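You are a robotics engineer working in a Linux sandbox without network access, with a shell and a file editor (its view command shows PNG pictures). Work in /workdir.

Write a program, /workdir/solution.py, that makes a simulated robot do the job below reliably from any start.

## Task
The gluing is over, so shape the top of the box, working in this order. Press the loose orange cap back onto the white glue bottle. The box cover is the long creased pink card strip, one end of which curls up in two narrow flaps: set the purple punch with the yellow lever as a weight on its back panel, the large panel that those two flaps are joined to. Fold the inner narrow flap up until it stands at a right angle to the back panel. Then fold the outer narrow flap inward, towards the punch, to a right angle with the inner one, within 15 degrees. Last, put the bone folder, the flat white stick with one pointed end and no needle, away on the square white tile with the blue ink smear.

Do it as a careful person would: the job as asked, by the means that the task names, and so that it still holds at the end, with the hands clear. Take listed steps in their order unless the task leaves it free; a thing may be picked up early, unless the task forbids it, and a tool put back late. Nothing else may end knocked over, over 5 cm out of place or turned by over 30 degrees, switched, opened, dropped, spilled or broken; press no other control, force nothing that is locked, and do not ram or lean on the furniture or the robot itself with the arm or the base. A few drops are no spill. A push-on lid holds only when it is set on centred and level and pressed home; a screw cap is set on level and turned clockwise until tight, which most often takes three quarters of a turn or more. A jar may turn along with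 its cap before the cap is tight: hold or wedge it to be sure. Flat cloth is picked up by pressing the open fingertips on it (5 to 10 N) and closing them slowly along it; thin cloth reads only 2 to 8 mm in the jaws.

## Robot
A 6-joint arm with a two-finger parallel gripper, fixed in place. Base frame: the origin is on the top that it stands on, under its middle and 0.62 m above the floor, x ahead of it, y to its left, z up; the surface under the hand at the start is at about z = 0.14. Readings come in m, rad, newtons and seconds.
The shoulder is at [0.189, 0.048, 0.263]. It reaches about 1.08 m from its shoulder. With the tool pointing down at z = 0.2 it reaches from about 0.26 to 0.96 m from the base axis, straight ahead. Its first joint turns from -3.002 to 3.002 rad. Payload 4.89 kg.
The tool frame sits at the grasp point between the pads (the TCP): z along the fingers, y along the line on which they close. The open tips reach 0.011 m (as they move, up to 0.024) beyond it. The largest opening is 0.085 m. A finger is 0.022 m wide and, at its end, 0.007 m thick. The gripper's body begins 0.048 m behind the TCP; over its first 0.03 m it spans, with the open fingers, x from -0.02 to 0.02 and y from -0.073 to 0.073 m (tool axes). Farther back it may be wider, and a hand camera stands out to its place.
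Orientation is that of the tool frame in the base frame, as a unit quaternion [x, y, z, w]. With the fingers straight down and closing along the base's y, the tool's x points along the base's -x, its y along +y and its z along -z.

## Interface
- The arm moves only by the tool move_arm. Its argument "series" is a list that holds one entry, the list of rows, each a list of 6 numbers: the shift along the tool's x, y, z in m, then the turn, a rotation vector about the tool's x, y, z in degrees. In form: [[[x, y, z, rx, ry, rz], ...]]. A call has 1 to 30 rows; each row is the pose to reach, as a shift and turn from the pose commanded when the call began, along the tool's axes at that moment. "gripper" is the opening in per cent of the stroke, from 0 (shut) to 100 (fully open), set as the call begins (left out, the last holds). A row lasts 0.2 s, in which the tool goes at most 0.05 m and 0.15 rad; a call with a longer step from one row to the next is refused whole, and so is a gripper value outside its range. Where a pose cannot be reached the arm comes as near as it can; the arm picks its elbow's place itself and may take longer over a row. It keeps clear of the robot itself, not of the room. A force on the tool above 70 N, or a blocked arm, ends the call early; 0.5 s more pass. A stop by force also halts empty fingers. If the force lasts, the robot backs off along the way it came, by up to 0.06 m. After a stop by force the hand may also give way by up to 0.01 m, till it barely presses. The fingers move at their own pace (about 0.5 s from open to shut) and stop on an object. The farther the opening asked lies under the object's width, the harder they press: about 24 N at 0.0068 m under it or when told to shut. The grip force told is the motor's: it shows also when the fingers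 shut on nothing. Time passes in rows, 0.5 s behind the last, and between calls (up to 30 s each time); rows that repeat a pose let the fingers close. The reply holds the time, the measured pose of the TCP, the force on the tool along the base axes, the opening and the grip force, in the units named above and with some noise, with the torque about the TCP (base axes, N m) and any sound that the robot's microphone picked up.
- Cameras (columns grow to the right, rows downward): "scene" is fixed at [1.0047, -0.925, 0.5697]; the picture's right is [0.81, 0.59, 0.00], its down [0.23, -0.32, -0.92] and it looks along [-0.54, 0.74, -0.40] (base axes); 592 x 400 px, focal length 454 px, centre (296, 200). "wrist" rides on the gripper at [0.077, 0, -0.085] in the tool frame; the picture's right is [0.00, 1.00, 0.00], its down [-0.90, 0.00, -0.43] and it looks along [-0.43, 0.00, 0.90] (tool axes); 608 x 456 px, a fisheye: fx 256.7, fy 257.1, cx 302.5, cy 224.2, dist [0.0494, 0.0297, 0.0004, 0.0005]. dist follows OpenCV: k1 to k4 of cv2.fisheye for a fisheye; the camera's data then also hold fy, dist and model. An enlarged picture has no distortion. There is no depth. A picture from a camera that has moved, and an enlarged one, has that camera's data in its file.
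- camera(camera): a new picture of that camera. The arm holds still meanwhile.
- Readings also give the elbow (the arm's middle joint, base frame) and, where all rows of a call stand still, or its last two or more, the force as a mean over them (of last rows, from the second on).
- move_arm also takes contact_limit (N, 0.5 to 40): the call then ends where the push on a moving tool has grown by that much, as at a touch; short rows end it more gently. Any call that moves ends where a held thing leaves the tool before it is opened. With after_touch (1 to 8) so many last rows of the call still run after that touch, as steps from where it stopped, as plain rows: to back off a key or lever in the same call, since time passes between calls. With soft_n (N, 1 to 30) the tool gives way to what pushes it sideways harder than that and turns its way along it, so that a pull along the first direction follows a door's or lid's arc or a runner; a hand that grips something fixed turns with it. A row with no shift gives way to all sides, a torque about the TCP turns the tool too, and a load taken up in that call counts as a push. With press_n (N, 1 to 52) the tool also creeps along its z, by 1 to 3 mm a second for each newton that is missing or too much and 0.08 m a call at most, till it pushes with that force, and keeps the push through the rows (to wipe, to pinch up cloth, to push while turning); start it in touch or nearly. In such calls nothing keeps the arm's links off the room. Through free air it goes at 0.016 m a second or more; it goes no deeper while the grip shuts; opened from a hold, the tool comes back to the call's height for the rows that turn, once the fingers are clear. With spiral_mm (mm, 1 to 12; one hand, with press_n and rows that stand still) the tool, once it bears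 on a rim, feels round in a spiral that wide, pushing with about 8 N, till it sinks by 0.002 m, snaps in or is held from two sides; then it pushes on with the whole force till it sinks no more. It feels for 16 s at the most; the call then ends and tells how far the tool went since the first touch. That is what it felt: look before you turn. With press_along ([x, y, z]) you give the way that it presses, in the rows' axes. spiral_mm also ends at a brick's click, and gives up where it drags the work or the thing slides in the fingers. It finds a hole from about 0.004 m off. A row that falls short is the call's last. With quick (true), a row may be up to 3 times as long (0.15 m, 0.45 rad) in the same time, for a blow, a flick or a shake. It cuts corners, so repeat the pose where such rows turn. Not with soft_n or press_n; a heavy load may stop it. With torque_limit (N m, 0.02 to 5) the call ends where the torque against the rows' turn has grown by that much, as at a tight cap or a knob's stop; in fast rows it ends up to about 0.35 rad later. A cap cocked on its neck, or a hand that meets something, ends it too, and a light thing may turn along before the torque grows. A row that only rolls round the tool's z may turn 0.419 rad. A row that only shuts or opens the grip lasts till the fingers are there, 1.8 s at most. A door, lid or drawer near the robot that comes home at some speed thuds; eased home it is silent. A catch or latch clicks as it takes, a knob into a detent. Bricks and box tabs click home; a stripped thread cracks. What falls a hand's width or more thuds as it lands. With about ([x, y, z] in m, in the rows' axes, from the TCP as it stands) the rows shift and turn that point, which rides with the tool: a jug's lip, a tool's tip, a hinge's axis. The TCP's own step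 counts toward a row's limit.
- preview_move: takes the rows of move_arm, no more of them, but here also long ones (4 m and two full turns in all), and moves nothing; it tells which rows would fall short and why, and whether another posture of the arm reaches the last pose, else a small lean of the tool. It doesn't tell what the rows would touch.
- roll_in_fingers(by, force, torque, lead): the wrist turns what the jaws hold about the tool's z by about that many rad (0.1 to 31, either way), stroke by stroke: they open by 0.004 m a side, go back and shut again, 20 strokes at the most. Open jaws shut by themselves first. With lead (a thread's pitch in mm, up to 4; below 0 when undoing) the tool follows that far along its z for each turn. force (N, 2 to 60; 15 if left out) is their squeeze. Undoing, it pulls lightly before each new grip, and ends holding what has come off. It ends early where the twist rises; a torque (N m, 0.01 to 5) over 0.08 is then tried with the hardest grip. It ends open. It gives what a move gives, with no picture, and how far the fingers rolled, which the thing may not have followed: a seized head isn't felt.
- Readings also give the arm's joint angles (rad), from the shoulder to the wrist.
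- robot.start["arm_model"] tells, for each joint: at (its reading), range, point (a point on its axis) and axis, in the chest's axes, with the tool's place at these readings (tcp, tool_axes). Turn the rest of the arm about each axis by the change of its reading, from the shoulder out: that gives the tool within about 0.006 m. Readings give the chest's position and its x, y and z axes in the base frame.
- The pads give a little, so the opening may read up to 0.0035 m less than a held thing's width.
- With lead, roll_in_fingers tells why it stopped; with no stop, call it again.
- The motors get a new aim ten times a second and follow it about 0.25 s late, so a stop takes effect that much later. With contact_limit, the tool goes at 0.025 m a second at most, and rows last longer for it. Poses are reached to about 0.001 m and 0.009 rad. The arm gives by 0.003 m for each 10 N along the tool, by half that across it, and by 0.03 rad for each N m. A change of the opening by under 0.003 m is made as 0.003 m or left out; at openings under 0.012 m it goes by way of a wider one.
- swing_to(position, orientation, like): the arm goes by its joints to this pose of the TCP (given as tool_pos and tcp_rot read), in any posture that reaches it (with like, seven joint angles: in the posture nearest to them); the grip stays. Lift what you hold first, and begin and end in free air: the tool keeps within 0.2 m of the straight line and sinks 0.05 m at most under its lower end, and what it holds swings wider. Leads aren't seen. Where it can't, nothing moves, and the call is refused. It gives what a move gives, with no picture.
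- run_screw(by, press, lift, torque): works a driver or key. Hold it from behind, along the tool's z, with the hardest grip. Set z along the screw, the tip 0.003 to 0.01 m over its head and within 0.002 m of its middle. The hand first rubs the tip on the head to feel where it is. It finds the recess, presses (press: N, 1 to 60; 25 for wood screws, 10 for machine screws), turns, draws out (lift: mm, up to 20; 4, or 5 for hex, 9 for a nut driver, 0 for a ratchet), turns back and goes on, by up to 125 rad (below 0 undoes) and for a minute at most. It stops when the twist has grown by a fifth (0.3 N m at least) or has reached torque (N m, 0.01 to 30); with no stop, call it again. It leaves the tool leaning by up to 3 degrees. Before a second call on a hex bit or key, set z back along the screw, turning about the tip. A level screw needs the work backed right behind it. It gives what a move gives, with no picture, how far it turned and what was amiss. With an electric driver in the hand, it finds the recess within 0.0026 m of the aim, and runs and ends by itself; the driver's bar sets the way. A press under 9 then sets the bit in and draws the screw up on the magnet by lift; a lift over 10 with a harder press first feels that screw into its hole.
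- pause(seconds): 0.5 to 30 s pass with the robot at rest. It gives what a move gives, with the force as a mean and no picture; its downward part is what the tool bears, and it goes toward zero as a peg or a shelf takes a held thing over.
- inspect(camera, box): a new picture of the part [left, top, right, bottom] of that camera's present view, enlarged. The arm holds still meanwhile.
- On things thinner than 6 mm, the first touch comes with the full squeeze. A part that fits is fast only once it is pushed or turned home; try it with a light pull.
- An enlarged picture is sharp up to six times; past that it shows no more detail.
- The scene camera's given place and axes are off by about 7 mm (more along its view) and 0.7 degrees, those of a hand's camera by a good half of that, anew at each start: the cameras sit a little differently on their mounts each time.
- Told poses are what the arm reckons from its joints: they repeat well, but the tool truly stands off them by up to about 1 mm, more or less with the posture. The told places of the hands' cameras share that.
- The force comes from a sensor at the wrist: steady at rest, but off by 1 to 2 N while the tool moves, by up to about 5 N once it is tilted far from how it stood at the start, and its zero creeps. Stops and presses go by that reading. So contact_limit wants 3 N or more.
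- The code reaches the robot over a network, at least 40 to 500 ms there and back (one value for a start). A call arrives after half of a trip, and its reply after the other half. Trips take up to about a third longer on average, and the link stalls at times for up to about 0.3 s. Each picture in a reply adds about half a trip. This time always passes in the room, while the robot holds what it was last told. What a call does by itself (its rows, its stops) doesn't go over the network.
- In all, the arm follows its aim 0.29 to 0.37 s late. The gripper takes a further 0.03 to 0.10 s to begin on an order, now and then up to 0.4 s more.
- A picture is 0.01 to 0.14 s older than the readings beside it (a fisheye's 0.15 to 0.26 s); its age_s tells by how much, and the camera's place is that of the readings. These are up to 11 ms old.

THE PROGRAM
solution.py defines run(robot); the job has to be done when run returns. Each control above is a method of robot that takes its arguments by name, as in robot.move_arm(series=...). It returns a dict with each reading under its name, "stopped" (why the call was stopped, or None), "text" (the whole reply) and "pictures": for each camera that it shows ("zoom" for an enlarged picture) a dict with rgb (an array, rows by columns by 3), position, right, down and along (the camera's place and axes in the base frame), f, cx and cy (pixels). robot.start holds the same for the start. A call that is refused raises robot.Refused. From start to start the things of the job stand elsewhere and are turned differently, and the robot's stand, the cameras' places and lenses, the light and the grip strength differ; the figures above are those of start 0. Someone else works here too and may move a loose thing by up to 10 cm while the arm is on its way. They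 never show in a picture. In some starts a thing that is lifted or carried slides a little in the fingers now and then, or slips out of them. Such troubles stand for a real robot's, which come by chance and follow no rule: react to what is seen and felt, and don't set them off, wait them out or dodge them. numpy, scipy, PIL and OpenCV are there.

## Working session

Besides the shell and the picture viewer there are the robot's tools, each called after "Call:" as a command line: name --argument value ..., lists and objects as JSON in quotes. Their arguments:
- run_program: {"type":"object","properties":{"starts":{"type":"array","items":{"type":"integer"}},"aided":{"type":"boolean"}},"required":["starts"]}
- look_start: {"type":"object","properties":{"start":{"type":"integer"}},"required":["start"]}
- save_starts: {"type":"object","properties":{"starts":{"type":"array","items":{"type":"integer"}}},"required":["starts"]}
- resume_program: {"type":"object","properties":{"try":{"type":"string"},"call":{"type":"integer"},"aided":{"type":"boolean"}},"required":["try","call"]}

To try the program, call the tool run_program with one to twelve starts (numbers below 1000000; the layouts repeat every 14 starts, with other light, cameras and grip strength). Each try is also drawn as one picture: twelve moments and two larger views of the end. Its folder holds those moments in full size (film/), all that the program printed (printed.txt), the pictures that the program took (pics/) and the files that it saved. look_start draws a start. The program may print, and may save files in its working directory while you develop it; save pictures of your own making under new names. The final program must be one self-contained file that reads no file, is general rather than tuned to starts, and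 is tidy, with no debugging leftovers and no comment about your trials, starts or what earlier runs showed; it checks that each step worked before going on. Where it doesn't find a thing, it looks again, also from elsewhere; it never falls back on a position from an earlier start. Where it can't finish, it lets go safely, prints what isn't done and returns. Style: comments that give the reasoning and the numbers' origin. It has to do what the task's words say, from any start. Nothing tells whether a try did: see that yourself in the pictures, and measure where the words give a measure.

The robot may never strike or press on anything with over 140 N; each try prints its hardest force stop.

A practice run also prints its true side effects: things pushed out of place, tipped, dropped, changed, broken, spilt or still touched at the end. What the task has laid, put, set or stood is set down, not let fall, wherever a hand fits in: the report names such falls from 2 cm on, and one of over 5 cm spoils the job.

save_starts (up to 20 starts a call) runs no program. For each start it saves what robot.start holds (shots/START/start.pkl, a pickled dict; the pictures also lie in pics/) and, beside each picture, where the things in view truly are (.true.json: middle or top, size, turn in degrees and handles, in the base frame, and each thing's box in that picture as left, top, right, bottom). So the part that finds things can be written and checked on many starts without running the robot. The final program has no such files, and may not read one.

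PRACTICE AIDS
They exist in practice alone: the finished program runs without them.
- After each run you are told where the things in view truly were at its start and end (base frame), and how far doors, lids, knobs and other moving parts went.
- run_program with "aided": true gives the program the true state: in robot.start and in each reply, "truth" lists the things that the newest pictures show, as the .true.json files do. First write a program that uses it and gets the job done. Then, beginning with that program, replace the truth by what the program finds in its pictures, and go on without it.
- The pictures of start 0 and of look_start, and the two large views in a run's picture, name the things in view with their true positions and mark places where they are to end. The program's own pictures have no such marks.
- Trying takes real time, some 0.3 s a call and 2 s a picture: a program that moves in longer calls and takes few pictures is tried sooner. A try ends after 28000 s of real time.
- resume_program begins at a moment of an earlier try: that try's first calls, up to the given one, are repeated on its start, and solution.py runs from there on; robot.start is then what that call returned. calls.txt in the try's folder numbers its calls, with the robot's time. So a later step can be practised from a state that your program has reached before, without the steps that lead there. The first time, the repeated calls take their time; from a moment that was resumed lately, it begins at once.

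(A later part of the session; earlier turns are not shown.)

Call:
run_program --starts '[53,54,55,56,57,58,59,60,61,62,63,66]'

```text
start 53: the program ran to its end; ended at 372 s after 137 calls; force stops 0; side effects: none; picture: runs/030_start53/film.png
truly, at the start (base frame, m): glue bottle middle [0.681, -0.221, 0.206], turned -20.0 degrees; corner punch middle [0.737, -0.388, 0.155], turned 12.0 degrees; box cover back panel top [0.7, -0.47, 0.141], turned 90.0 degrees; box top flap middle [0.638, -0.47, 0.147], turned to 21.9 degrees (shut 90.0, open 0.0); flowered closing flap middle [0.619, -0.47, 0.166], turned to 57.0 degrees (shut 90.0, open 0.0); bone folder middle [0.76, -0.542, 0.143], turned 12.0 degrees; ink mixing tile middle [0.561, -0.087, 0.144], turned 164.0 degrees; cork piercing mat middle [0.46, -0.335, 0.143], turned 2.0 degrees; gift card blank middle [0.393, -0.2, 0.14], turned 2.0 degrees; gift card blank middle [0.461, -0.196, 0.14], turned -3.0 degrees; gift card blank middle [0.529, -0.2, 0.14], turned 1.0 degrees; greeting card front middle [0.419, -0.065, 0.161], turned to 32.0 degrees (shut 0.0, open 180.0); folded greeting card middle [0.425, -0.065, 0.14], turned 3.0 degrees
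truly, at the end (base frame, m): glue bottle middle [0.682, -0.221, 0.206], turned -21.0 degrees; corner punch middle [0.707, -0.47, 0.156], turned -90.0 degrees; box cover back panel top [0.701, -0.47, 0.141], turned 90.0 degrees; box top flap middle [0.655, -0.47, 0.158], turned to 91.5 degrees (shut 90.0, open 0.0); flowered closing flap middle [0.668, -0.47, 0.176], turned to 85.3 degrees (shut 90.0, open 0.0); bone folder middle [0.56, -0.087, 0.151], turned -46.0 degrees; ink mixing tile middle [0.561, -0.087, 0.144], turned 164.0 degrees; corner punch lever middle [0.734, -0.47, 0.175], turned to -0.0 degrees (shut 0.0, open 30.0); box cover middle [0.701, -0.47, 0.14], turned 90.0 degrees; box bottom flap middle [0.764, -0.47, 0.142], turned to 5.2 degrees (shut 90.0, open 0.0); glue bottle cap middle [0.682, -0.221, 0.262], turned 0.0 degrees; box front flap middle [0.826, -0.47, 0.157], turned to 11.9 degrees (shut 90.0, open 0.0); cork piercing mat middle [0.46, -0.335, 0.143], turned 2.0 degrees; gift card blank middle [0.597, -0.196, 0.14], turned 4.0 degrees; gift card blank middle [0.529, -0.2, 0.14], turned 1.0 degrees; gift card blank middle [0.461, -0.196, 0.14], turned -3.0 degrees
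truly, parts that move: box top flap turns from 90 (shut) to 0 (open) degrees: 21.9 at the start, 21.9 to 91.5 on the way, 91.5 at the end; flowered closing flap turns from 90 (shut) to 0 (open) degrees: 57 at the start, 57 to 85.3 on the way, 85.3 at the end; greeting card front turns from 0 (shut) to 180 (open) degrees: 32 at the start, 32 to 32 on the way, 32 at the end; corner punch lever turns from 0 (shut) to 30 (open) degrees: -0 at the start, -0 to -0 on the way, -0 at the end; spray button slides from 0 (shut) to 6 (open) mm: -0 at the start, -0 to -0 on the way, -0 at the end; box bottom flap turns from 90 (shut) to 0 (open) degrees: 5.4 at the start, 5.2 to 5.4 on the way, 5.2 at the end; box front flap turns from 90 (shut) to 0 (open) degrees: 12 at the start, 11.9 to 12 on the way, 11.9 at the end
put the bone folder on the tile: the arm did not get where it should (stopped in row 7: the held thing left the tool; the commanded pose is now the measured one)
All steps are done.

start 54: the program ran to its end; ended at 292 s after 120 calls; force stops 0; side effects: none; picture: runs/030_start54/film.png
truly, at the start (base frame, m): glue bottle middle [0.788, -0.237, 0.206], turned -24.0 degrees; corner punch middle [0.674, -0.218, 0.155], turned 115.0 degrees; box cover back panel top [0.65, -0.47, 0.141], turned 90.0 degrees; box top flap middle [0.588, -0.47, 0.147], turned to 21.9 degrees (shut 90.0, open 0.0); flowered closing flap middle [0.569, -0.47, 0.166], turned to 57.0 degrees (shut 90.0, open 0.0); bone folder middle [0.725, -0.615, 0.143], turned -119.0 degrees; ink mixing tile middle [0.513, -0.096, 0.144], turned 89.0 degrees; cork piercing mat middle [0.41, -0.335, 0.143], turned 2.0 degrees; gift card blank middle [0.343,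 -0.2, 0.14], turned 2.0 degrees; gift card blank middle [0.411, -0.196, 0.14], turned -3.0 degrees
truly, at the end (base frame, m): glue bottle middle [0.787, -0.237, 0.206], turned -25.0 degrees; corner punch middle [0.661, -0.47, 0.156], turned -91.0 degrees; box cover back panel top [0.652, -0.47, 0.141], turned 90.0 degrees; box top flap middle [0.606, -0.47, 0.158], turned to 91.4 degrees (shut 90.0, open 0.0); flowered closing flap middle [0.619, -0.47, 0.176], turned to 87.5 degrees (shut 90.0, open 0.0); bone folder middle [0.514, -0.096, 0.15], turned -137.0 degrees; ink mixing tile middle [0.513, -0.096, 0.144], turned 89.0 degrees; corner punch lever middle [0.688, -0.47, 0.175], turned to -0.0 degrees (shut 0.0, open 30.0); box cover middle [0.652, -0.47, 0.14], turned 90.0 degrees; box bottom flap middle [0.715, -0.47, 0.142], turned to 5.2 degrees (shut 90.0, open 0.0); box front flap middle [0.777, -0.47, 0.157], turned to 11.9 degrees (shut 90.0, open 0.0); cork piercing mat middle [0.41, -0.335, 0.143], turned 2.0 degrees; glue bottle cap middle [0.787, -0.237, 0.262], turned 2.0 degrees; gift card blank middle [0.547, -0.196, 0.14], turned 4.0 degrees; gift card blank middle [0.479, -0.2, 0.14], turned 1.0 degrees; gift card blank middle [0.411, -0.196, 0.14], turned -3.0 degrees
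truly, parts that move: box top flap turns from 90 (shut) to 0 (open) degrees: 21.9 at the start, 21.9 to 91.4 on the way, 91.4 at the end; flowered closing flap turns from 90 (shut) to 0 (open) degrees: 57 at the start, 57 to 87.5 on the way, 87.5 at the end; corner punch lever turns from 0 (shut) to 30 (open) degrees: -0 at the start, -0 to -0 on the way, -0 at the end; spray button slides from 0 (shut) to 6 (open) mm: -0 at the start, -0 to -0 on the way, -0 at the end; box front flap turns from 90 (shut) to 0 (open) degrees: 12 at the start, 11.9 to 12 on the way, 11.9 at the end; box bottom flap turns from 90 (shut) to 0 (open) degrees: 5.4 at the start, 5.2 to 5.4 on the way, 5.2 at the end; greeting card front turns from 0 (shut) to 180 (open) degrees: 32 at the start, 32 to 32 on the way, 32 at the end
All steps are done.

start 55: the program ran to its end; ended at 274 s after 109 calls; force stops 0; side effects: none; picture: runs/030_start55/film.png
truly, at the start (base frame, m): glue bottle middle [0.7, -0.371, 0.206], turned -41.0 degrees; corner punch middle [0.607, -0.313, 0.155], turned -142.0 degrees; box cover back panel top [0.65, -0.47, 0.141], turned 90.0 degrees; box top flap middle [0.588, -0.47, 0.148], turned to 22.0 degrees (shut 90.0, open 0.0); flowered closing flap middle [0.57, -0.47, 0.167], turned to 57.0 degrees (shut 90.0, open 0.0); bone folder middle [0.529, -0.559, 0.143], turned -139.0 degrees; ink mixing tile middle [0.572, -0.091, 0.144], turned 156.0 degrees; spray bottle cap middle [0.822, -0.094, 0.246], turned 150.0 degrees; spray button middle [0.822, -0.094, 0.248], slid to -0.0 (shut 0.0, open 0.006); word sticker middle [0.761, 0.057, 0.198], turned -19.0 degrees; ink blending tool middle [0.49, 0.055, 0.172],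 turned 0.0 degrees; word sticker middle [0.749, 0.024, 0.177], turned -19.0 degrees; plywood coaster blank middle [0.565, 0.055, 0.142], turned -4.0 degrees; wet wipe pack middle [0.722, -0.102, 0.15]; sticker card middle [0.791, 0.014, 0.179], turned -19.0 degrees; word sticker middle [0.789, -0.002, 0.17], turned -19.0 degrees
truly, at the end (base frame, m): glue bottle middle [0.701, -0.371, 0.206], turned -41.0 degrees; corner punch middle [0.657, -0.471, 0.156], turned -90.0 degrees; box cover back panel top [0.65, -0.47, 0.141], turned 90.0 degrees; box top flap middle [0.606, -0.471, 0.158], turned to 93.9 degrees (shut 90.0, open 0.0); flowered closing flap middle [0.619, -0.471, 0.174], turned to 90.9 degrees (shut 90.0, open 0.0); bone folder middle [0.573, -0.091, 0.15], turned -144.0 degrees; ink mixing tile middle [0.572, -0.091, 0.144], turned 156.0 degrees; glue bottle cap middle [0.701, -0.371, 0.262], turned 0.0 degrees; corner punch lever middle [0.684, -0.471, 0.175], turned to -0.0 degrees (shut 0.0, open 30.0); box cover middle [0.65, -0.47, 0.14], turned 90.0 degrees; box bottom flap middle [0.714, -0.47, 0.142], turned to 4.9 degrees (shut 90.0, open 0.0); box front flap middle [0.775, -0.47, 0.157], turned to 11.8 degrees (shut 90.0, open 0.0); cork piercing mat middle [0.41, -0.335, 0.143], turned 2.0 degrees; gift card blank middle [0.547, -0.196, 0.14], turned 4.0 degrees; gift card blank middle [0.479, -0.2, 0.14], turned 1.0 degrees; gift card blank middle [0.411, -0.196, 0.14], turned -3.0 degrees
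truly, parts that move: box top flap turns from 90 (shut) to 0 (open) degrees: 22 at the start, 22 to 93.9 on the way, 93.9 at the end; flowered closing flap turns from 90 (shut) to 0 (open) degrees: 57 at the start, 57 to 90.9 on the way, 90.9 at the end; spray button slides from 0 (shut) to 6 (open) mm: -0 at the start, -0 to -0 on the way, -0 at the end; corner punch lever turns from 0 (shut) to 30 (open) degrees: -0 at the start, -0 to -0 on the way, -0 at the end; box front flap turns from 90 (shut) to 0 (open) degrees: 12 at the start, 11.8 to 12 on the way, 11.8 at the end; box bottom flap turns from 90 (shut) to 0 (open) degrees: 5.8 at the start, 4.9 to 5.8 on the way, 4.9 at the end; greeting card front turns from 0 (shut) to 180 (open) degrees: 32 at the start, 32 to 32 on the way, 32 at the end
All steps are done.

start 56: the program ran to its end; ended at 272 s after 108 calls; force stops 0; side effects: none; picture: runs/030_start56/film.png
truly, at the start (base frame, m): glue bottle middle [0.727, -0.264, 0.206], turned 100.0 degrees; corner punch middle [0.685, -0.376, 0.155], turned -34.0 degrees; box cover back panel top [0.65, -0.47, 0.141], turned 90.0 degrees; box top flap middle [0.588, -0.47, 0.147], turned to 21.9 degrees (shut 90.0, open 0.0); flowered closing flap middle [0.569, -0.47, 0.166], turned to 57.0 degrees (shut 90.0, open 0.0); bone folder middle [0.707, -0.532, 0.143], turned -177.0 degrees; ink mixing tile middle [0.547, -0.067, 0.144], turned -98.0 degrees; gift card blank middle [0.547, -0.196, 0.14], turned 4.0 degrees; gift card blank middle [0.479, -0.2, 0.14], turned 1.0 degrees; gift card blank middle [0.411, -0.196, 0.14], turned -3.0 degrees; greeting card front middle [0.369, -0.065, 0.161], turned to 32.0 degrees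 (shut 0.0, open 180.0); folded greeting card middle [0.375, -0.065, 0.14], turned 3.0 degrees; gift card blank middle [0.343, -0.2, 0.14], turned 2.0 degrees; ink blending tool middle [0.49, 0.055, 0.172], turned 0.0 degrees; wet wipe pack middle [0.722, -0.102, 0.15]; cork piercing mat middle [0.41, -0.335, 0.143], turned 2.0 degrees
truly, at the end (base frame, m): glue bottle middle [0.728, -0.263, 0.206], turned 100.0 degrees; corner punch middle [0.655, -0.47, 0.156], turned -180.0 degrees; box cover back panel top [0.651, -0.47, 0.141], turned 90.0 degrees; box top flap middle [0.605, -0.47, 0.158], turned to 91.9 degrees (shut 90.0, open 0.0); flowered closing flap middle [0.618, -0.47, 0.175], turned to 88.1 degrees (shut 90.0, open 0.0); bone folder middle [0.546, -0.066, 0.15], turned 127.0 degrees; ink mixing tile middle [0.547, -0.067, 0.144], turned -98.0 degrees; corner punch lever middle [0.655, -0.497, 0.175], turned to -0.0 degrees (shut 0.0, open 30.0); box cover middle [0.651, -0.47, 0.14], turned 90.0 degrees; box bottom flap middle [0.714, -0.47, 0.141], turned to 2.6 degrees (shut 90.0, open 0.0); glue bottle cap middle [0.728, -0.263, 0.262], turned 0.0 degrees; box front flap middle [0.776, -0.47, 0.153], turned to 11.8 degrees (shut 90.0, open 0.0); cork piercing mat middle [0.41, -0.335, 0.143], turned 2.0 degrees; gift card blank middle [0.547, -0.196, 0.14], turned 4.0 degrees; gift card blank middle [0.479, -0.2, 0.14], turned 1.0 degrees; gift card blank middle [0.411, -0.196, 0.14], turned -3.0 degrees
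truly, parts that move: box top flap turns from 90 (shut) to 0 (open) degrees: 21.9 at the start, 21.9 to 92 on the way, 91.9 at the end; flowered closing flap turns from 90 (shut) to 0 (open) degrees: 57 at the start, 57 to 88.1 on the way, 88.1 at the end; greeting card front turns from 0 (shut) to 180 (open) degrees: 32 at the start, 32 to 32 on the way, 32 at the end; spray button slides from 0 (shut) to 6 (open) mm: -0 at the start, -0 to -0 on the way, -0 at the end; corner punch lever turns from 0 (shut) to 30 (open) degrees: -0 at the start, -0 to -0 on the way, -0 at the end; box front flap turns from 90 (shut) to 0 (open) degrees: 12 at the start, 11.8 to 12 on the way, 11.8 at the end; box bottom flap turns from 90 (shut) to 0 (open) degrees: 5.4 at the start, 2.6 to 5.4 on the way, 2.6 at the end
All steps are done.

start 57: the program ran to its end; ended at 484 s after 197 calls; force stops 0; side effects: none; picture: runs/030_start57/film.png
truly, at the start (base frame, m): glue bottle middle [0.83, -0.22, 0.206], turned -159.0 degrees; corner punch middle [0.68, -0.315, 0.155], turned -28.0 degrees; box cover back panel top [0.7, -0.47, 0.141], turned 90.0 degrees; box top flap middle [0.638, -0.47, 0.147], turned to 21.9 degrees (shut 90.0, open 0.0); flowered closing flap middle [0.619, -0.47, 0.166], turned to 57.0 degrees (shut 90.0, open 0.0); bone folder middle [0.894, -0.586, 0.143], turned 148.0 degrees; ink mixing tile middle [0.599, -0.051, 0.144], turned -86.0 degrees
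truly, at the end (base frame, m): glue bottle middle [0.829, -0.22, 0.206], turned -159.0 degrees; corner punch middle [0.711, -0.471, 0.156], turned -90.0 degrees; box cover back panel top [0.703, -0.47, 0.141], turned 90.0 degrees; box top flap middle [0.656, -0.47, 0.158], turned to 87.9 degrees (shut 90.0, open 0.0); flowered closing flap middle [0.668, -0.47, 0.176], turned to 87.6 degrees (shut 90.0, open 0.0); bone folder middle [0.599, -0.051, 0.15], turned 140.0 degrees; ink mixing tile middle [0.599, -0.051, 0.144], turned -86.0 degrees; corner punch lever middle [0.738, -0.472, 0.175], turned to -0.0 degrees (shut 0.0, open 30.0); box cover middle [0.703, -0.47, 0.14], turned 90.0 degrees; box bottom flap middle [0.766, -0.47, 0.142], turned to 5.1 degrees (shut 90.0, open 0.0); box front flap middle [0.827, -0.47, 0.157], turned to 11.9 degrees (shut 90.0, open 0.0); cork piercing mat middle [0.46, -0.335, 0.143], turned 2.0 degrees; glue bottle cap middle [0.829, -0.22, 0.262], turned 0.0 degrees; gift card blank middle [0.597, -0.196, 0.14], turned 4.0 degrees; gift card blank middle [0.529, -0.2, 0.14], turned 1.0 degrees; gift card blank middle [0.461, -0.196, 0.14], turned -3.0 degrees
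truly, parts that move: box top flap turns from 90 (shut) to 0 (open) degrees: 21.9 at the start, 21.9 to 87.9 on the way, 87.9 at the end; flowered closing flap turns from 90 (shut) to 0 (open) degrees: 57 at the start, 57 to 87.6 on the way, 87.6 at the end; corner punch lever turns from 0 (shut) to 30 (open) degrees: -0 at the start, -0 to -0 on the way, -0 at the end; greeting card front turns from 0 (shut) to 180 (open) degrees: 32 at the start, 32 to 32 on the way, 32 at the end; spray button slides from 0 (shut) to 6 (open) mm: -0 at the start, -0 to -0 on the way, -0 at the end; box bottom flap turns from 90 (shut) to 0 (open) degrees: 5.4 at the start, 5.1 to 5.4 on the way, 5.1 at the end; box front flap turns from 90 (shut) to 0 (open) degrees: 12 at the start, 11.9 to 12 on the way, 11.9 at the end
set the punch on the back panel: the arm did not get where it should (stopped in row 6: the held thing left the tool; the commanded pose is now the measured one)
set the punch on the back panel: the arm did not get where it should (stopped in row 6: the held thing left the tool; the commanded pose is now the measured one)
put the bone folder on the tile: the arm did not get where it should (stopped in row 24: the held thing left the tool; the commanded pose is now the measured one)
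All steps are done.

start 58: the program ran to its end; ended at 357 s after 138 calls; force stops 0; side effects: none; picture: runs/030_start58/film.png
truly, at the start (base frame, m): glue bottle middle [0.738, -0.22, 0.206], turned -10.0 degrees; corner punch middle [0.631, -0.233, 0.155], turned -153.0 degrees; box cover back panel top [0.65, -0.47, 0.141], turned 90.0 degrees; box top flap middle [0.588, -0.47, 0.147], turned to 21.9 degrees (shut 90.0, open 0.0); flowered closing flap middle [0.569, -0.47, 0.166], turned to 57.0 degrees (shut 90.0, open 0.0); bone folder middle [0.553, -0.523, 0.143], turned 88.0 degrees; ink mixing tile middle [0.484, -0.094, 0.144], turned -13.0 degrees; cork piercing mat middle [0.41, -0.335, 0.143], turned 2.0 degrees
truly, at the end (base frame, m): glue bottle middle [0.738, -0.221, 0.206], turned -10.0 degrees; corner punch middle [0.657, -0.471, 0.156], turned -90.0 degrees; box cover back panel top [0.651, -0.47, 0.141], turned 90.0 degrees; box top flap middle [0.606, -0.47, 0.158], turned to 90.8 degrees (shut 90.0, open 0.0); flowered closing flap middle [0.618, -0.47, 0.176], turned to 86.6 degrees (shut 90.0, open 0.0); bone folder middle [0.483, -0.095, 0.151], turned -148.0 degrees; ink mixing tile middle [0.484, -0.094, 0.144], turned -13.0 degrees; corner punch lever middle [0.684, -0.471, 0.175], turned to -0.0 degrees (shut 0.0, open 30.0); box cover middle [0.651, -0.47, 0.14], turned 90.0 degrees; box bottom flap middle [0.715, -0.47, 0.142], turned to 5.2 degrees (shut 90.0, open 0.0); box front flap middle [0.776, -0.47, 0.157], turned to 11.9 degrees (shut 90.0, open 0.0); glue bottle cap middle [0.738, -0.221, 0.262], turned 0.0 degrees; cork piercing mat middle [0.41, -0.335, 0.143], turned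 2.0 degrees; gift card blank middle [0.547, -0.196, 0.14], turned 4.0 degrees; gift card blank middle [0.479, -0.2, 0.14], turned 1.0 degrees; gift card blank middle [0.411, -0.196, 0.14], turned -3.0 degrees
truly, parts that move: box top flap turns from 90 (shut) to 0 (open) degrees: 21.9 at the start, 21.9 to 90.8 on the way, 90.8 at the end; flowered closing flap turns from 90 (shut) to 0 (open) degrees: 57 at the start, 57 to 86.6 on the way, 86.6 at the end; corner punch lever turns from 0 (shut) to 30 (open) degrees: -0 at the start, -0 to -0 on the way, -0 at the end; spray button slides from 0 (shut) to 6 (open) mm: -0 at the start, -0 to -0 on the way, -0 at the end; box front flap turns from 90 (shut) to 0 (open) degrees: 12 at the start, 11.9 to 12 on the way, 11.9 at the end; box bottom flap turns from 90 (shut) to 0 (open) degrees: 5.4 at the start, 5.2 to 5.4 on the way, 5.2 at the end; greeting card front turns from 0 (shut) to 180 (open) degrees: 32 at the start, 32 to 32 on the way, 32 at the end
set the punch on the back panel: the arm did not get where it should (stopped in row 12: the held thing left the tool; the commanded pose is now the measured one)
All steps are done.

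start 59: the program ran to its end; ended at 276 s after 109 calls; force stops 0; side effects: none; picture: runs/030_start59/film.png
truly, at the start (base frame, m): glue bottle middle [0.726, -0.328, 0.206], turned -48.0 degrees; corner punch middle [0.676, -0.228, 0.155], turned 45.0 degrees; box cover back panel top [0.65, -0.47, 0.141], turned 90.0 degrees; box top flap middle [0.588, -0.47, 0.147], turned to 21.9 degrees (shut 90.0, open 0.0); flowered closing flap middle [0.569, -0.47, 0.166], turned to 57.0 degrees (shut 90.0, open 0.0); bone folder middle [0.784, -0.608, 0.143], turned -60.0 degrees; ink mixing tile middle [0.534, -0.083, 0.144], turned 12.0 degrees
truly, at the end (base frame, m): glue bottle middle [0.726, -0.328, 0.206], turned -48.0 degrees; corner punch middle [0.657, -0.475, 0.156], turned -90.0 degrees; box cover back panel top [0.651, -0.47, 0.141], turned 90.0 degrees; box top flap middle [0.605, -0.47, 0.158], turned to 90.5 degrees (shut 90.0, open 0.0); flowered closing flap middle [0.618, -0.47, 0.176], turned to 86.7 degrees (shut 90.0, open 0.0); bone folder middle [0.534, -0.083, 0.15], turned -33.0 degrees; ink mixing tile middle [0.534, -0.083, 0.144], turned 12.0 degrees; corner punch lever middle [0.685, -0.475, 0.175], turned to -0.0 degrees (shut 0.0, open 30.0); glue bottle cap middle [0.726, -0.328, 0.262], turned 0.0 degrees; box cover middle [0.651, -0.47, 0.14], turned 90.0 degrees; box bottom flap middle [0.715, -0.47, 0.142], turned to 5.1 degrees (shut 90.0, open 0.0); box front flap middle [0.776, -0.47, 0.157], turned to 11.9 degrees (shut 90.0, open 0.0); cork piercing mat middle [0.41, -0.335, 0.143], turned 2.0 degrees; gift card blank middle [0.547, -0.196, 0.14], turned 4.0 degrees; gift card blank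 middle [0.479, -0.2, 0.14], turned 1.0 degrees; gift card blank middle [0.411, -0.196, 0.14], turned -3.0 degrees
truly, parts that move: box top flap turns from 90 (shut) to 0 (open) degrees: 21.9 at the start, 21.9 to 90.5 on the way, 90.5 at the end; flowered closing flap turns from 90 (shut) to 0 (open) degrees: 57 at the start, 57 to 86.7 on the way, 86.7 at the end; corner punch lever turns from 0 (shut) to 30 (open) degrees: -0 at the start, -0 to -0 on the way, -0 at the end; spray button slides from 0 (shut) to 6 (open) mm: -0 at the start, -0 to -0 on the way, -0 at the end; box front flap turns from 90 (shut) to 0 (open) degrees: 12 at the start, 11.9 to 12 on the way, 11.9 at the end; box bottom flap turns from 90 (shut) to 0 (open) degrees: 5.4 at the start, 5.1 to 5.4 on the way, 5.1 at the end; greeting card front turns from 0 (shut) to 180 (open) degrees: 32 at the start, 32 to 32 on the way, 32 at the end
All steps are done.

start 60: the program ran to its end; ended at 264 s after 109 calls; force stops 0; side effects: none; picture: runs/030_start60/film.png
truly, at the start (base frame, m): glue bottle middle [0.685, -0.231, 0.206], turned -59.0 degrees; corner punch middle [0.679, -0.332, 0.155], turned 127.0 degrees; box cover back panel top [0.65, -0.47, 0.141], turned 90.0 degrees; box top flap middle [0.588, -0.47, 0.147], turned to 21.9 degrees (shut 90.0, open 0.0); flowered closing flap middle [0.569, -0.47, 0.166], turned to 57.0 degrees (shut 90.0, open 0.0); bone folder middle [0.549, -0.467, 0.143], turned -120.0 degrees; ink mixing tile middle [0.562, -0.1, 0.144], turned 76.0 degrees; gift card blank middle [0.547, -0.196, 0.14], turned 4.0 degrees; spray bottle cap middle [0.822, -0.094, 0.246], turned 150.0 degrees; spray button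 middle [0.822, -0.094, 0.248], slid to -0.0 (shut 0.0, open 0.006); gift card blank middle [0.479, -0.2, 0.14], turned 1.0 degrees; wet wipe pack middle [0.722, -0.102, 0.15]; corner punch lever middle [0.657, -0.348, 0.174], turned to -0.0 degrees (shut 0.0, open 30.0); gift card blank middle [0.411, -0.196, 0.14], turned -3.0 degrees; small spray bottle middle [0.822, -0.094, 0.191], turned 150.0 degrees; paper scrap middle [0.788, -0.141, 0.141], its own corners [[0.782, -0.15, 0.143], [0.796, -0.148, 0.141], [0.794, -0.132, 0.142], [0.78, -0.134, 0.141]], 100% lying open
truly, at the end (base frame, m): glue bottle middle [0.686, -0.231, 0.206], turned -59.0 degrees; corner punch middle [0.66, -0.471, 0.156], turned -90.0 degrees; box cover back panel top [0.652, -0.47, 0.141], turned 90.0 degrees; box top flap middle [0.606, -0.47, 0.158], turned to 91.7 degrees (shut 90.0, open 0.0); flowered closing flap middle [0.619, -0.47, 0.175], turned to 87.7 degrees (shut 90.0, open 0.0); bone folder middle [0.564, -0.102, 0.151], turned 122.0 degrees; ink mixing tile middle [0.562, -0.1, 0.144], turned 76.0 degrees; corner punch lever middle [0.687, -0.471, 0.175], turned to -0.0 degrees (shut 0.0, open 30.0); box cover middle [0.652, -0.47, 0.14], turned 90.0 degrees; box bottom flap middle [0.715, -0.47, 0.142], turned to 5.2 degrees (shut 90.0, open 0.0); box front flap middle [0.777, -0.47, 0.157], turned to 11.9 degrees (shut 90.0, open 0.0); glue bottle cap middle [0.686, -0.231, 0.262], turned 0.0 degrees; cork piercing mat middle [0.41, -0.335, 0.143], turned 2.0 degrees; gift card blank middle [0.547, -0.196, 0.14], turned 4.0 degrees; gift card blank middle [0.479, -0.2, 0.14], turned 1.0 degrees; gift card blank middle [0.411, -0.196, 0.14], turned -3.0 degrees
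truly, parts that move: box top flap turns from 90 (shut) to 0 (open) degrees: 21.9 at the start, 21.9 to 91.7 on the way, 91.7 at the end; flowered closing flap turns from 90 (shut) to 0 (open) degrees: 57 at the start, 57 to 87.7 on the way, 87.7 at the end; spray button slides from 0 (shut) to 6 (open) mm: -0 at the start, -0 to -0 on the way, -0 at the end; corner punch lever turns from 0 (shut) to 30 (open) degrees: -0 at the start, -0 to -0 on the way, -0 at the end; box front flap turns from 90 (shut) to 0 (open) degrees: 12 at the start, 11.9 to 12 on the way, 11.9 at the end; box bottom flap turns from 90 (shut) to 0 (open) degrees: 5.4 at the start, 5.2 to 5.4 on the way, 5.2 at the end; greeting card front turns from 0 (shut) to 180 (open) degrees: 32 at the start, 32 to 32 on the way, 32 at the end
All steps are done.

start 61: the program ran to its end; ended at 266 s after 109 calls; force stops 0; side effects: none; picture: runs/030_start61/film.png
truly, at the start (base frame, m): glue bottle middle [0.67, -0.235, 0.206], turned -136.0 degrees; corner punch middle [0.648, -0.37, 0.155], turned -154.0 degrees; box cover back panel top [0.65, -0.47, 0.141], turned 90.0 degrees; box top flap middle [0.588, -0.47, 0.147], turned to 21.9 degrees (shut 90.0, open 0.0); flowered closing flap middle [0.569, -0.47, 0.166], turned to 57.0 degrees (shut 90.0, open 0.0); bone folder middle [0.678, -0.607, 0.143], turned -39.0 degrees; ink mixing tile middle [0.547, -0.083, 0.144], turned -22.0 degrees; cork piercing mat middle [0.41, -0.335, 0.143], turned 2.0 degrees; gift card blank middle [0.343, -0.2, 0.14], turned 2.0 degrees; gift card blank middle [0.411, -0.196, 0.14], turned -3.0 degrees; gift card blank middle [0.479, -0.2, 0.14], turned 1.0 degrees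; greeting card front middle [0.369, -0.065, 0.161], turned to 32.0 degrees (shut 0.0, open 180.0); folded greeting card middle [0.375, -0.065, 0.14], turned 3.0 degrees
truly, at the end (base frame, m): glue bottle middle [0.67, -0.235, 0.206], turned -136.0 degrees; corner punch middle [0.656, -0.471, 0.156], turned -90.0 degrees; box cover back panel top [0.651, -0.47, 0.141], turned 90.0 degrees; box top flap middle [0.605, -0.47, 0.158], turned to 88.6 degrees (shut 90.0, open 0.0); flowered closing flap middle [0.617, -0.47, 0.176], turned to 88.7 degrees (shut 90.0, open 0.0); bone folder middle [0.547, -0.083, 0.15], turned -52.0 degrees; ink mixing tile middle [0.547, -0.083, 0.144], turned -22.0 degrees; corner punch lever middle [0.683, -0.471, 0.175], turned to -0.0 degrees (shut 0.0, open 30.0); box cover middle [0.651, -0.47, 0.14], turned 90.0 degrees; box bottom flap middle [0.715, -0.47, 0.142], turned to 5.2 degrees (shut 90.0, open 0.0); glue bottle cap middle [0.67, -0.235, 0.262], turned 0.0 degrees; box front flap middle [0.776, -0.47, 0.157], turned to 11.9 degrees (shut 90.0, open 0.0); cork piercing mat middle [0.41, -0.335, 0.143], turned 2.0 degrees; gift card blank middle [0.547, -0.196, 0.14], turned 4.0 degrees; gift card blank middle [0.479, -0.2, 0.14], turned 1.0 degrees; gift card blank middle [0.411, -0.196, 0.14], turned -3.0 degrees
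truly, parts that move: box top flap turns from 90 (shut) to 0 (open) degrees: 21.9 at the start, 21.9 to 88.6 on the way, 88.6 at the end; flowered closing flap turns from 90 (shut) to 0 (open) degrees: 57 at the start, 57 to 88.7 on the way, 88.7 at the end; greeting card front turns from 0 (shut) to 180 (open) degrees: 32 at the start, 32 to 32 on the way, 32 at the end; corner punch lever turns from 0 (shut) to 30 (open) degrees: -0 at the start, -0 to -0 on the way, -0 at the end; spray button slides from 0 (shut) to 6 (open) mm: -0 at the start, -0 to -0 on the way, -0 at the end; box front flap turns from 90 (shut) to 0 (open) degrees: 12 at the start, 11.9 to 12 on the way, 11.9 at the end; box bottom flap turns from 90 (shut) to 0 (open) degrees: 5.4 at the start, 5.2 to 5.4 on the way, 5.2 at the end
All steps are done.

start 62: the program ran to its end; ended at 349 s after 137 calls; force stops 0; side effects: none; picture: runs/030_start62/film.png
truly, at the start (base frame, m): glue bottle middle [0.714, -0.268, 0.206], turned -151.0 degrees; corner punch middle [0.632, -0.273, 0.155], turned -152.0 degrees; box cover back panel top [0.65, -0.47, 0.141], turned 90.0 degrees; flowered closing flap middle [0.569, -0.47, 0.166], turned to 57.0 degrees (shut 90.0, open 0.0); bone folder middle [0.591, -0.546, 0.143], turned 2.0 degrees; ink mixing tile middle [0.564, -0.095, 0.144], turned -37.0 degrees; cork piercing mat middle [0.41, -0.335, 0.143], turned 2.0 degrees; gift card blank middle [0.343, -0.2, 0.14], turned 2.0 degrees
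truly, at the end (base frame, m): glue bottle middle [0.715, -0.269, 0.206], turned -151.0 degrees; corner punch middle [0.656, -0.471, 0.156], turned -90.0 degrees; box cover back panel top [0.651, -0.47, 0.141], turned 90.0 degrees; box top flap middle [0.606, -0.47, 0.158], turned to 91.7 degrees (shut 90.0, open 0.0); flowered closing flap middle [0.619, -0.47, 0.176], turned to 85.7 degrees (shut 90.0, open 0.0); bone folder middle [0.565, -0.097, 0.151], turned -52.0 degrees; ink mixing tile middle [0.564, -0.095, 0.144], turned -37.0 degrees; corner punch lever middle [0.684, -0.471, 0.175], turned to -0.0 degrees (shut 0.0, open 30.0); box cover middle [0.651, -0.47, 0.14], turned 90.0 degrees; box bottom flap middle [0.715, -0.47, 0.142], turned to 5.2 degrees (shut 90.0, open 0.0); glue bottle cap middle [0.715, -0.269, 0.262], turned 0.0 degrees; box front flap middle [0.776, -0.47, 0.157], turned to 11.9 degrees (shut 90.0, open 0.0); cork piercing mat middle [0.41, -0.335, 0.143], turned 2.0 degrees; gift card blank middle [0.547, -0.196, 0.14], turned 4.0 degrees; gift card blank middle [0.479, -0.2, 0.14], turned 1.0 degrees; gift card blank middle [0.411, -0.196, 0.14], turned -3.0 degrees
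truly, parts that move: flowered closing flap turns from 90 (shut) to 0 (open) degrees: 57 at the start, 57 to 85.7 on the way, 85.7 at the end; corner punch lever turns from 0 (shut) to 30 (open) degrees: -0 at the start, -0 to -0 on the way, -0 at the end; box top flap turns from 90 (shut) to 0 (open) degrees: 21.9 at the start, 21.9 to 91.7 on the way, 91.7 at the end; spray button slides from 0 (shut) to 6 (open) mm: -0 at the start, -0 to -0 on the way, -0 at the end; box front flap turns from 90 (shut) to 0 (open) degrees: 12 at the start, 11.9 to 12 on the way, 11.9 at the end; box bottom flap turns from 90 (shut) to 0 (open) degrees: 5.4 at the start, 5.2 to 5.4 on the way, 5.2 at the end; greeting card front turns from 0 (shut) to 180 (open) degrees: 32 at the start, 32 to 32 on the way, 32 at the end
put the bone folder on the tile: the arm did not get where it should (stopped in row 8: the held thing left the tool; the commanded pose is now the measured one)
All steps are done.

start 63: the program ran to its end; ended at 374 s after 139 calls; force stops 0; side effects: none; picture: runs/030_start63/film.png
truly, at the start (base frame, m): glue bottle middle [0.806, -0.222, 0.206], turned -42.0 degrees; corner punch middle [0.668, -0.351, 0.155], turned 87.0 degrees; box cover back panel top [0.65, -0.47, 0.141], turned 90.0 degrees; box top flap middle [0.588, -0.47, 0.147], turned to 21.9 degrees (shut 90.0, open 0.0); flowered closing flap middle [0.569, -0.47, 0.166], turned to 57.0 degrees (shut 90.0, open 0.0); bone folder middle [0.656, -0.56, 0.143], turned -154.0 degrees; ink mixing tile middle [0.456, -0.088, 0.144], turned -9.0 degrees; cork piercing mat middle [0.41, -0.335, 0.143], turned 2.0 degrees; gift card blank middle [0.343, -0.2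, 0.14], turned 2.0 degrees; gift card blank middle [0.411, -0.196, 0.14], turned -3.0 degrees; gift card blank middle [0.479, -0.2, 0.14], turned 1.0 degrees
truly, at the end (base frame, m): glue bottle middle [0.806, -0.221, 0.206], turned -42.0 degrees; corner punch middle [0.657, -0.469, 0.156], turned -91.0 degrees; box cover back panel top [0.652, -0.47, 0.141], turned 90.0 degrees; box top flap middle [0.605, -0.47, 0.158], turned to 88.9 degrees (shut 90.0, open 0.0); flowered closing flap middle [0.617, -0.47, 0.176], turned to 88.7 degrees (shut 90.0, open 0.0); bone folder middle [0.455, -0.089, 0.151], turned -128.0 degrees; ink mixing tile middle [0.456, -0.088, 0.144], turned -8.0 degrees; corner punch lever middle [0.684, -0.47, 0.175], turned to -0.0 degrees (shut 0.0, open 30.0); box cover middle [0.652, -0.47, 0.14], turned 90.0 degrees; box bottom flap middle [0.715, -0.47, 0.142], turned to 5.2 degrees (shut 90.0, open 0.0); box front flap middle [0.776, -0.47, 0.157], turned to 11.8 degrees (shut 90.0, open 0.0); cork piercing mat middle [0.41, -0.335, 0.143], turned 2.0 degrees; glue bottle cap middle [0.806, -0.221, 0.262], turned 0.0 degrees; gift card blank middle [0.547, -0.196, 0.14], turned 4.0 degrees; gift card blank middle [0.479, -0.2, 0.14], turned 1.0 degrees; gift card blank middle [0.411, -0.196, 0.14], turned -3.0 degrees
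truly, parts that move: box top flap turns from 90 (shut) to 0 (open) degrees: 21.9 at the start, 21.9 to 88.9 on the way, 88.9 at the end; flowered closing flap turns from 90 (shut) to 0 (open) degrees: 57 at the start, 57 to 88.7 on the way, 88.7 at the end; corner punch lever turns from 0 (shut) to 30 (open) degrees: -0 at the start, -0 to -0 on the way, -0 at the end; spray button slides from 0 (shut) to 6 (open) mm: -0 at the start, -0 to -0 on the way, -0 at the end; box front flap turns from 90 (shut) to 0 (open) degrees: 12 at the start, 11.8 to 12 on the way, 11.8 at the end; box bottom flap turns from 90 (shut) to 0 (open) degrees: 5.4 at the start, 5.2 to 5.4 on the way, 5.2 at the end; greeting card front turns from 0 (shut) to 180 (open) degrees: 32 at the start, 32 to 32 on the way, 32 at the end
put the bone folder on the tile: the fingers closed to 0.008 m on the folder
All steps are done.

start 66: the program ran to its end; ended at 446 s after 161 calls; force stops 0; side effects: none; picture: runs/030_start66/film.png
truly, at the start (base frame, m): glue bottle middle [0.765, -0.254, 0.206], turned -4.0 degrees; corner punch middle [0.663, -0.249, 0.155], turned 180.0 degrees; box cover back panel top [0.65, -0.47, 0.141], turned 90.0 degrees; box top flap middle [0.588, -0.47, 0.147], turned to 21.9 degrees (shut 90.0, open 0.0); flowered closing flap middle [0.569, -0.47, 0.166], turned to 57.0 degrees (shut 90.0, open 0.0); bone folder middle [0.842, -0.576, 0.143], turned 53.0 degrees; ink mixing tile middle [0.482, -0.094, 0.144], turned -179.0 degrees; cork piercing mat middle [0.41, -0.335, 0.143], turned 2.0 degrees; gift card blank middle [0.343, -0.2, 0.14], turned 2.0 degrees; gift card blank middle [0.411, -0.196, 0.14], turned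 -3.0 degrees; gift card blank middle [0.479, -0.2, 0.14], turned 1.0 degrees; greeting card front middle [0.369, -0.065, 0.161], turned to 32.0 degrees (shut 0.0, open 180.0); folded greeting card middle [0.375, -0.065, 0.14], turned 3.0 degrees
truly, at the end (base frame, m): glue bottle middle [0.765, -0.254, 0.206], turned -4.0 degrees; corner punch middle [0.659, -0.477, 0.156], turned -90.0 degrees; box cover back panel top [0.653, -0.47, 0.141], turned 90.0 degrees; box top flap middle [0.607, -0.469, 0.158], turned to 90.4 degrees (shut 90.0, open 0.0); flowered closing flap middle [0.62, -0.469, 0.176], turned to 86.3 degrees (shut 90.0, open 0.0); bone folder middle [0.484, -0.094, 0.15], turned -135.0 degrees; ink mixing tile middle [0.482, -0.094, 0.144], turned -179.0 degrees; corner punch lever middle [0.686, -0.478, 0.175], turned to -0.0 degrees (shut 0.0, open 30.0); box cover middle [0.653, -0.47, 0.14], turned 90.0 degrees; box bottom flap middle [0.717, -0.47, 0.142], turned to 4.9 degrees (shut 90.0, open 0.0); box front flap middle [0.778, -0.47, 0.157], turned to 11.8 degrees (shut 90.0, open 0.0); glue bottle cap middle [0.765, -0.254, 0.262], turned 0.0 degrees; cork piercing mat middle [0.41, -0.335, 0.143], turned 2.0 degrees; gift card blank middle [0.547, -0.196, 0.14], turned 4.0 degrees; gift card blank middle [0.479, -0.2, 0.14], turned 1.0 degrees; gift card blank middle [0.411, -0.196, 0.14], turned -3.0 degrees
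truly, parts that move: box top flap turns from 90 (shut) to 0 (open) degrees: 21.9 at the start, 21.8 to 90.4 on the way, 90.4 at the end; flowered closing flap turns from 90 (shut) to 0 (open) degrees: 57 at the start, 57 to 86.3 on the way, 86.3 at the end; greeting card front turns from 0 (shut) to 180 (open) degrees: 32 at the start, 32 to 32 on the way, 32 at the end; corner punch lever turns from 0 (shut) to 30 (open) degrees: -0 at the start, -0 to -0 on the way, -0 at the end; spray button slides from 0 (shut) to 6 (open) mm: -0 at the start, -0 to -0 on the way, -0 at the end; box front flap turns from 90 (shut) to 0 (open) degrees: 12 at the start, 11.8 to 12 on the way, 11.8 at the end; box bottom flap turns from 90 (shut) to 0 (open) degrees: 5.4 at the start, 4.9 to 5.4 on the way, 4.9 at the end
put the bone folder on the tile: the arm did not get where it should (stopped in row 8: the held thing left the tool; the commanded pose is now the measured one)
All steps are done.
```

```bash
cd /workdir && cmp solution.py runs/030_start66/solution.py && echo same; wc -l solution.py; python3 -m py_compile solution.py && echo compiles; grep -n "open(\|truth\|pickle\|imwrite\|np.save" solution.py; cat runs/030_start63/printed.txt
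```

```text
same
1563 solution.py
compiles
put the bone folder on the tile: the fingers closed to 0.008 m on the folder
All steps are done.
```

View /workdir/runs/030_start63/film.png

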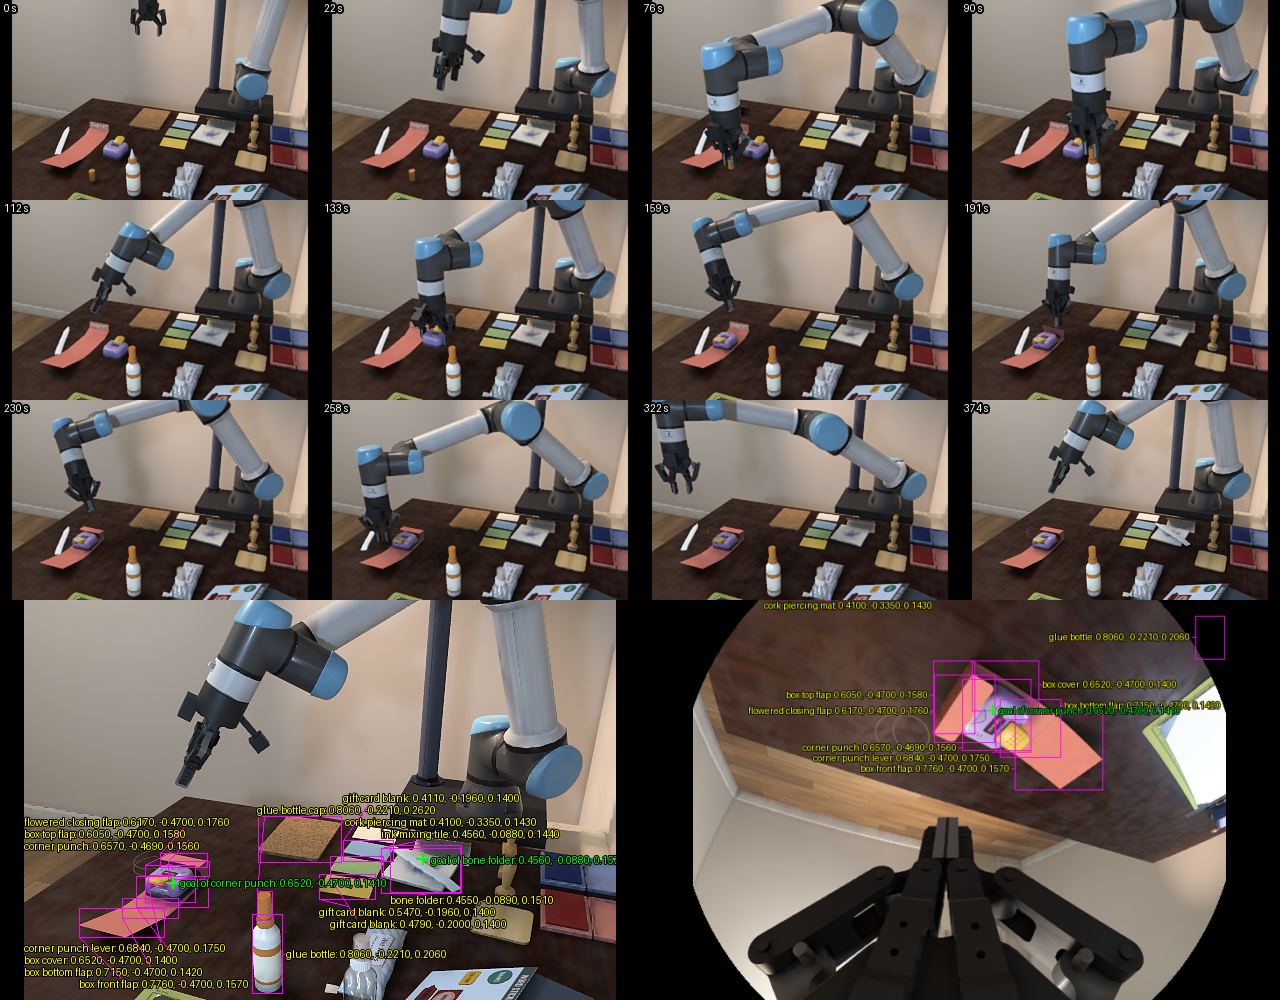

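```bash
cd /workdir && ls runs/030_start63 runs/030_start63/film; ls runs/030_start63/pics | grep png | tail -30; awk '{print substr($0,1,260)}' runs/030_start63/calls.txt | tail -75
```

```text
runs/030_start63:
calls.txt
film
film.png
pics
printed.txt
solution.py

runs/030_start63/film:
00_0s.png
01_22s.png
02_76s.png
03_90s.png
04_112s.png
05_133s.png
06_159s.png
07_191s.png
08_230s.png
09_258s.png
10_322s.png
11_374s.png
044_wrist.png
048_wrist.png
052_wrist.png
054_wrist.png
064_wrist.png
070_wrist.png
073_wrist.png
076_wrist.png
080_wrist.png
090_wrist.png
094_wrist.png
097_wrist.png
106_wrist.png
109_wrist.png
113_wrist.png
115_wrist.png
124_wrist.png
126_wrist.png
128_wrist.png
131_wrist.png
133_wrist.png
135_wrist.png
139_wrist.png
142_wrist.png
145_wrist.png
148_wrist.png
157_wrist.png
162_wrist.png
165_wrist.png
168_wrist.png
65 185.7 s move_arm
66 191.2 s move_arm
67 192.9 s move_arm
68 195.3 s move_arm
69 198.6 s move_arm
70 198.9 s camera
71 200.7 s move_arm
72 205.8 s move_arm
73 206.1 s camera
74 208.3 s move_arm
75 211.7 s move_arm
76 212.0 s camera
77 215.7 s move_arm
78 217.4 s move_arm
79 222.6 s move_arm
80 224.3 s move_arm
81 226.5 s move_arm
82 230.0 s move_arm
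83 230.3 s camera
84 232.1 s move_arm
85 237.3 s move_arm
86 237.6 s camera
87 240.0 s move_arm
88 243.9 s move_arm
89 244.2 s camera
90 247.2 s move_arm
91 247.6 s camera
92 249.8 s move_arm
93 253.3 s move_arm
94 254.7 s move_arm
95 256.4 s move_arm
96 258.2 s move_arm
97 260.3 s move_arm
98 263.7 s move_arm
99 264.0 s camera
100 266.9 s move_arm
101 267.3 s camera
102 271.7 s move_arm
103 272.0 s camera
104 276.2 s move_arm
105 276.5 s camera
106 280.9 s move_arm
107 281.2 s camera
108 285.2 s move_arm
109 285.5 s camera
110 305.9 s move_arm
111 308.2 s move_arm
112 308.5 s camera
113 310.3 s move_arm
114 315.4 s move_arm
115 315.8 s camera
116 317.9 s move_arm
117 321.8 s move_arm
118 322.1 s camera
119 325.0 s move_arm
120 325.4 s camera
121 327.4 s move_arm
122 331.1 s move_arm
123 332.4 s move_arm
124 334.1 s move_arm
125 336.9 s move_arm
126 345.3 s move_arm
127 347.9 s move_arm
128 348.2 s camera
129 352.2 s move_arm
130 354.0 s move_arm
131 355.5 s move_arm
132 357.4 s move_arm
133 357.8 s camera
134 363.6 s move_arm
135 363.9 s camera
136 365.7 s move_arm
137 370.8 s move_arm
138 371.1 s camera
139 373.4 s move_arm
```

```bash
cd /workdir && grep -n "fingers closed to" solution.py; n=$(grep -n "def .*folder" solution.py); echo "$n"; for d in runs/030_start*; do echo "== $d"; cat $d/printed.txt; echo; done
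```

```text
1015:            raise Setback(f'the fingers closed to {self.arm.opening} m on the {name}')
1395:    def folder_is_away(self):
1401:    def folder_grip(self, folder):
1449:    def nudge_folder(self):
1509:    def put_folder_away(self):
== runs/030_start53
put the bone folder on the tile: the arm did not get where it should (stopped in row 7: the held thing left the tool; the commanded pose is now the measured one)
All steps are done.

== runs/030_start54
All steps are done.

== runs/030_start55
All steps are done.

== runs/030_start56
All steps are done.

== runs/030_start57
set the punch on the back panel: the arm did not get where it should (stopped in row 6: the held thing left the tool; the commanded pose is now the measured one)
set the punch on the back panel: the arm did not get where it should (stopped in row 6: the held thing left the tool; the commanded pose is now the measured one)
put the bone folder on the tile: the arm did not get where it should (stopped in row 24: the held thing left the tool; the commanded pose is now the measured one)
All steps are done.

== runs/030_start58
set the punch on the back panel: the arm did not get where it should (stopped in row 12: the held thing left the tool; the commanded pose is now the measured one)
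All steps are done.

== runs/030_start59
All steps are done.

== runs/030_start60
All steps are done.

== runs/030_start61
All steps are done.

== runs/030_start62
put the bone folder on the tile: the arm did not get where it should (stopped in row 8: the held thing left the tool; the commanded pose is now the measured one)
All steps are done.

== runs/030_start63
put the bone folder on the tile: the fingers closed to 0.008 m on the folder
All steps are done.

== runs/030_start66
put the bone folder on the tile: the arm did not get where it should (stopped in row 8: the held thing left the tool; the commanded pose is now the measured one)
All steps are done.
```

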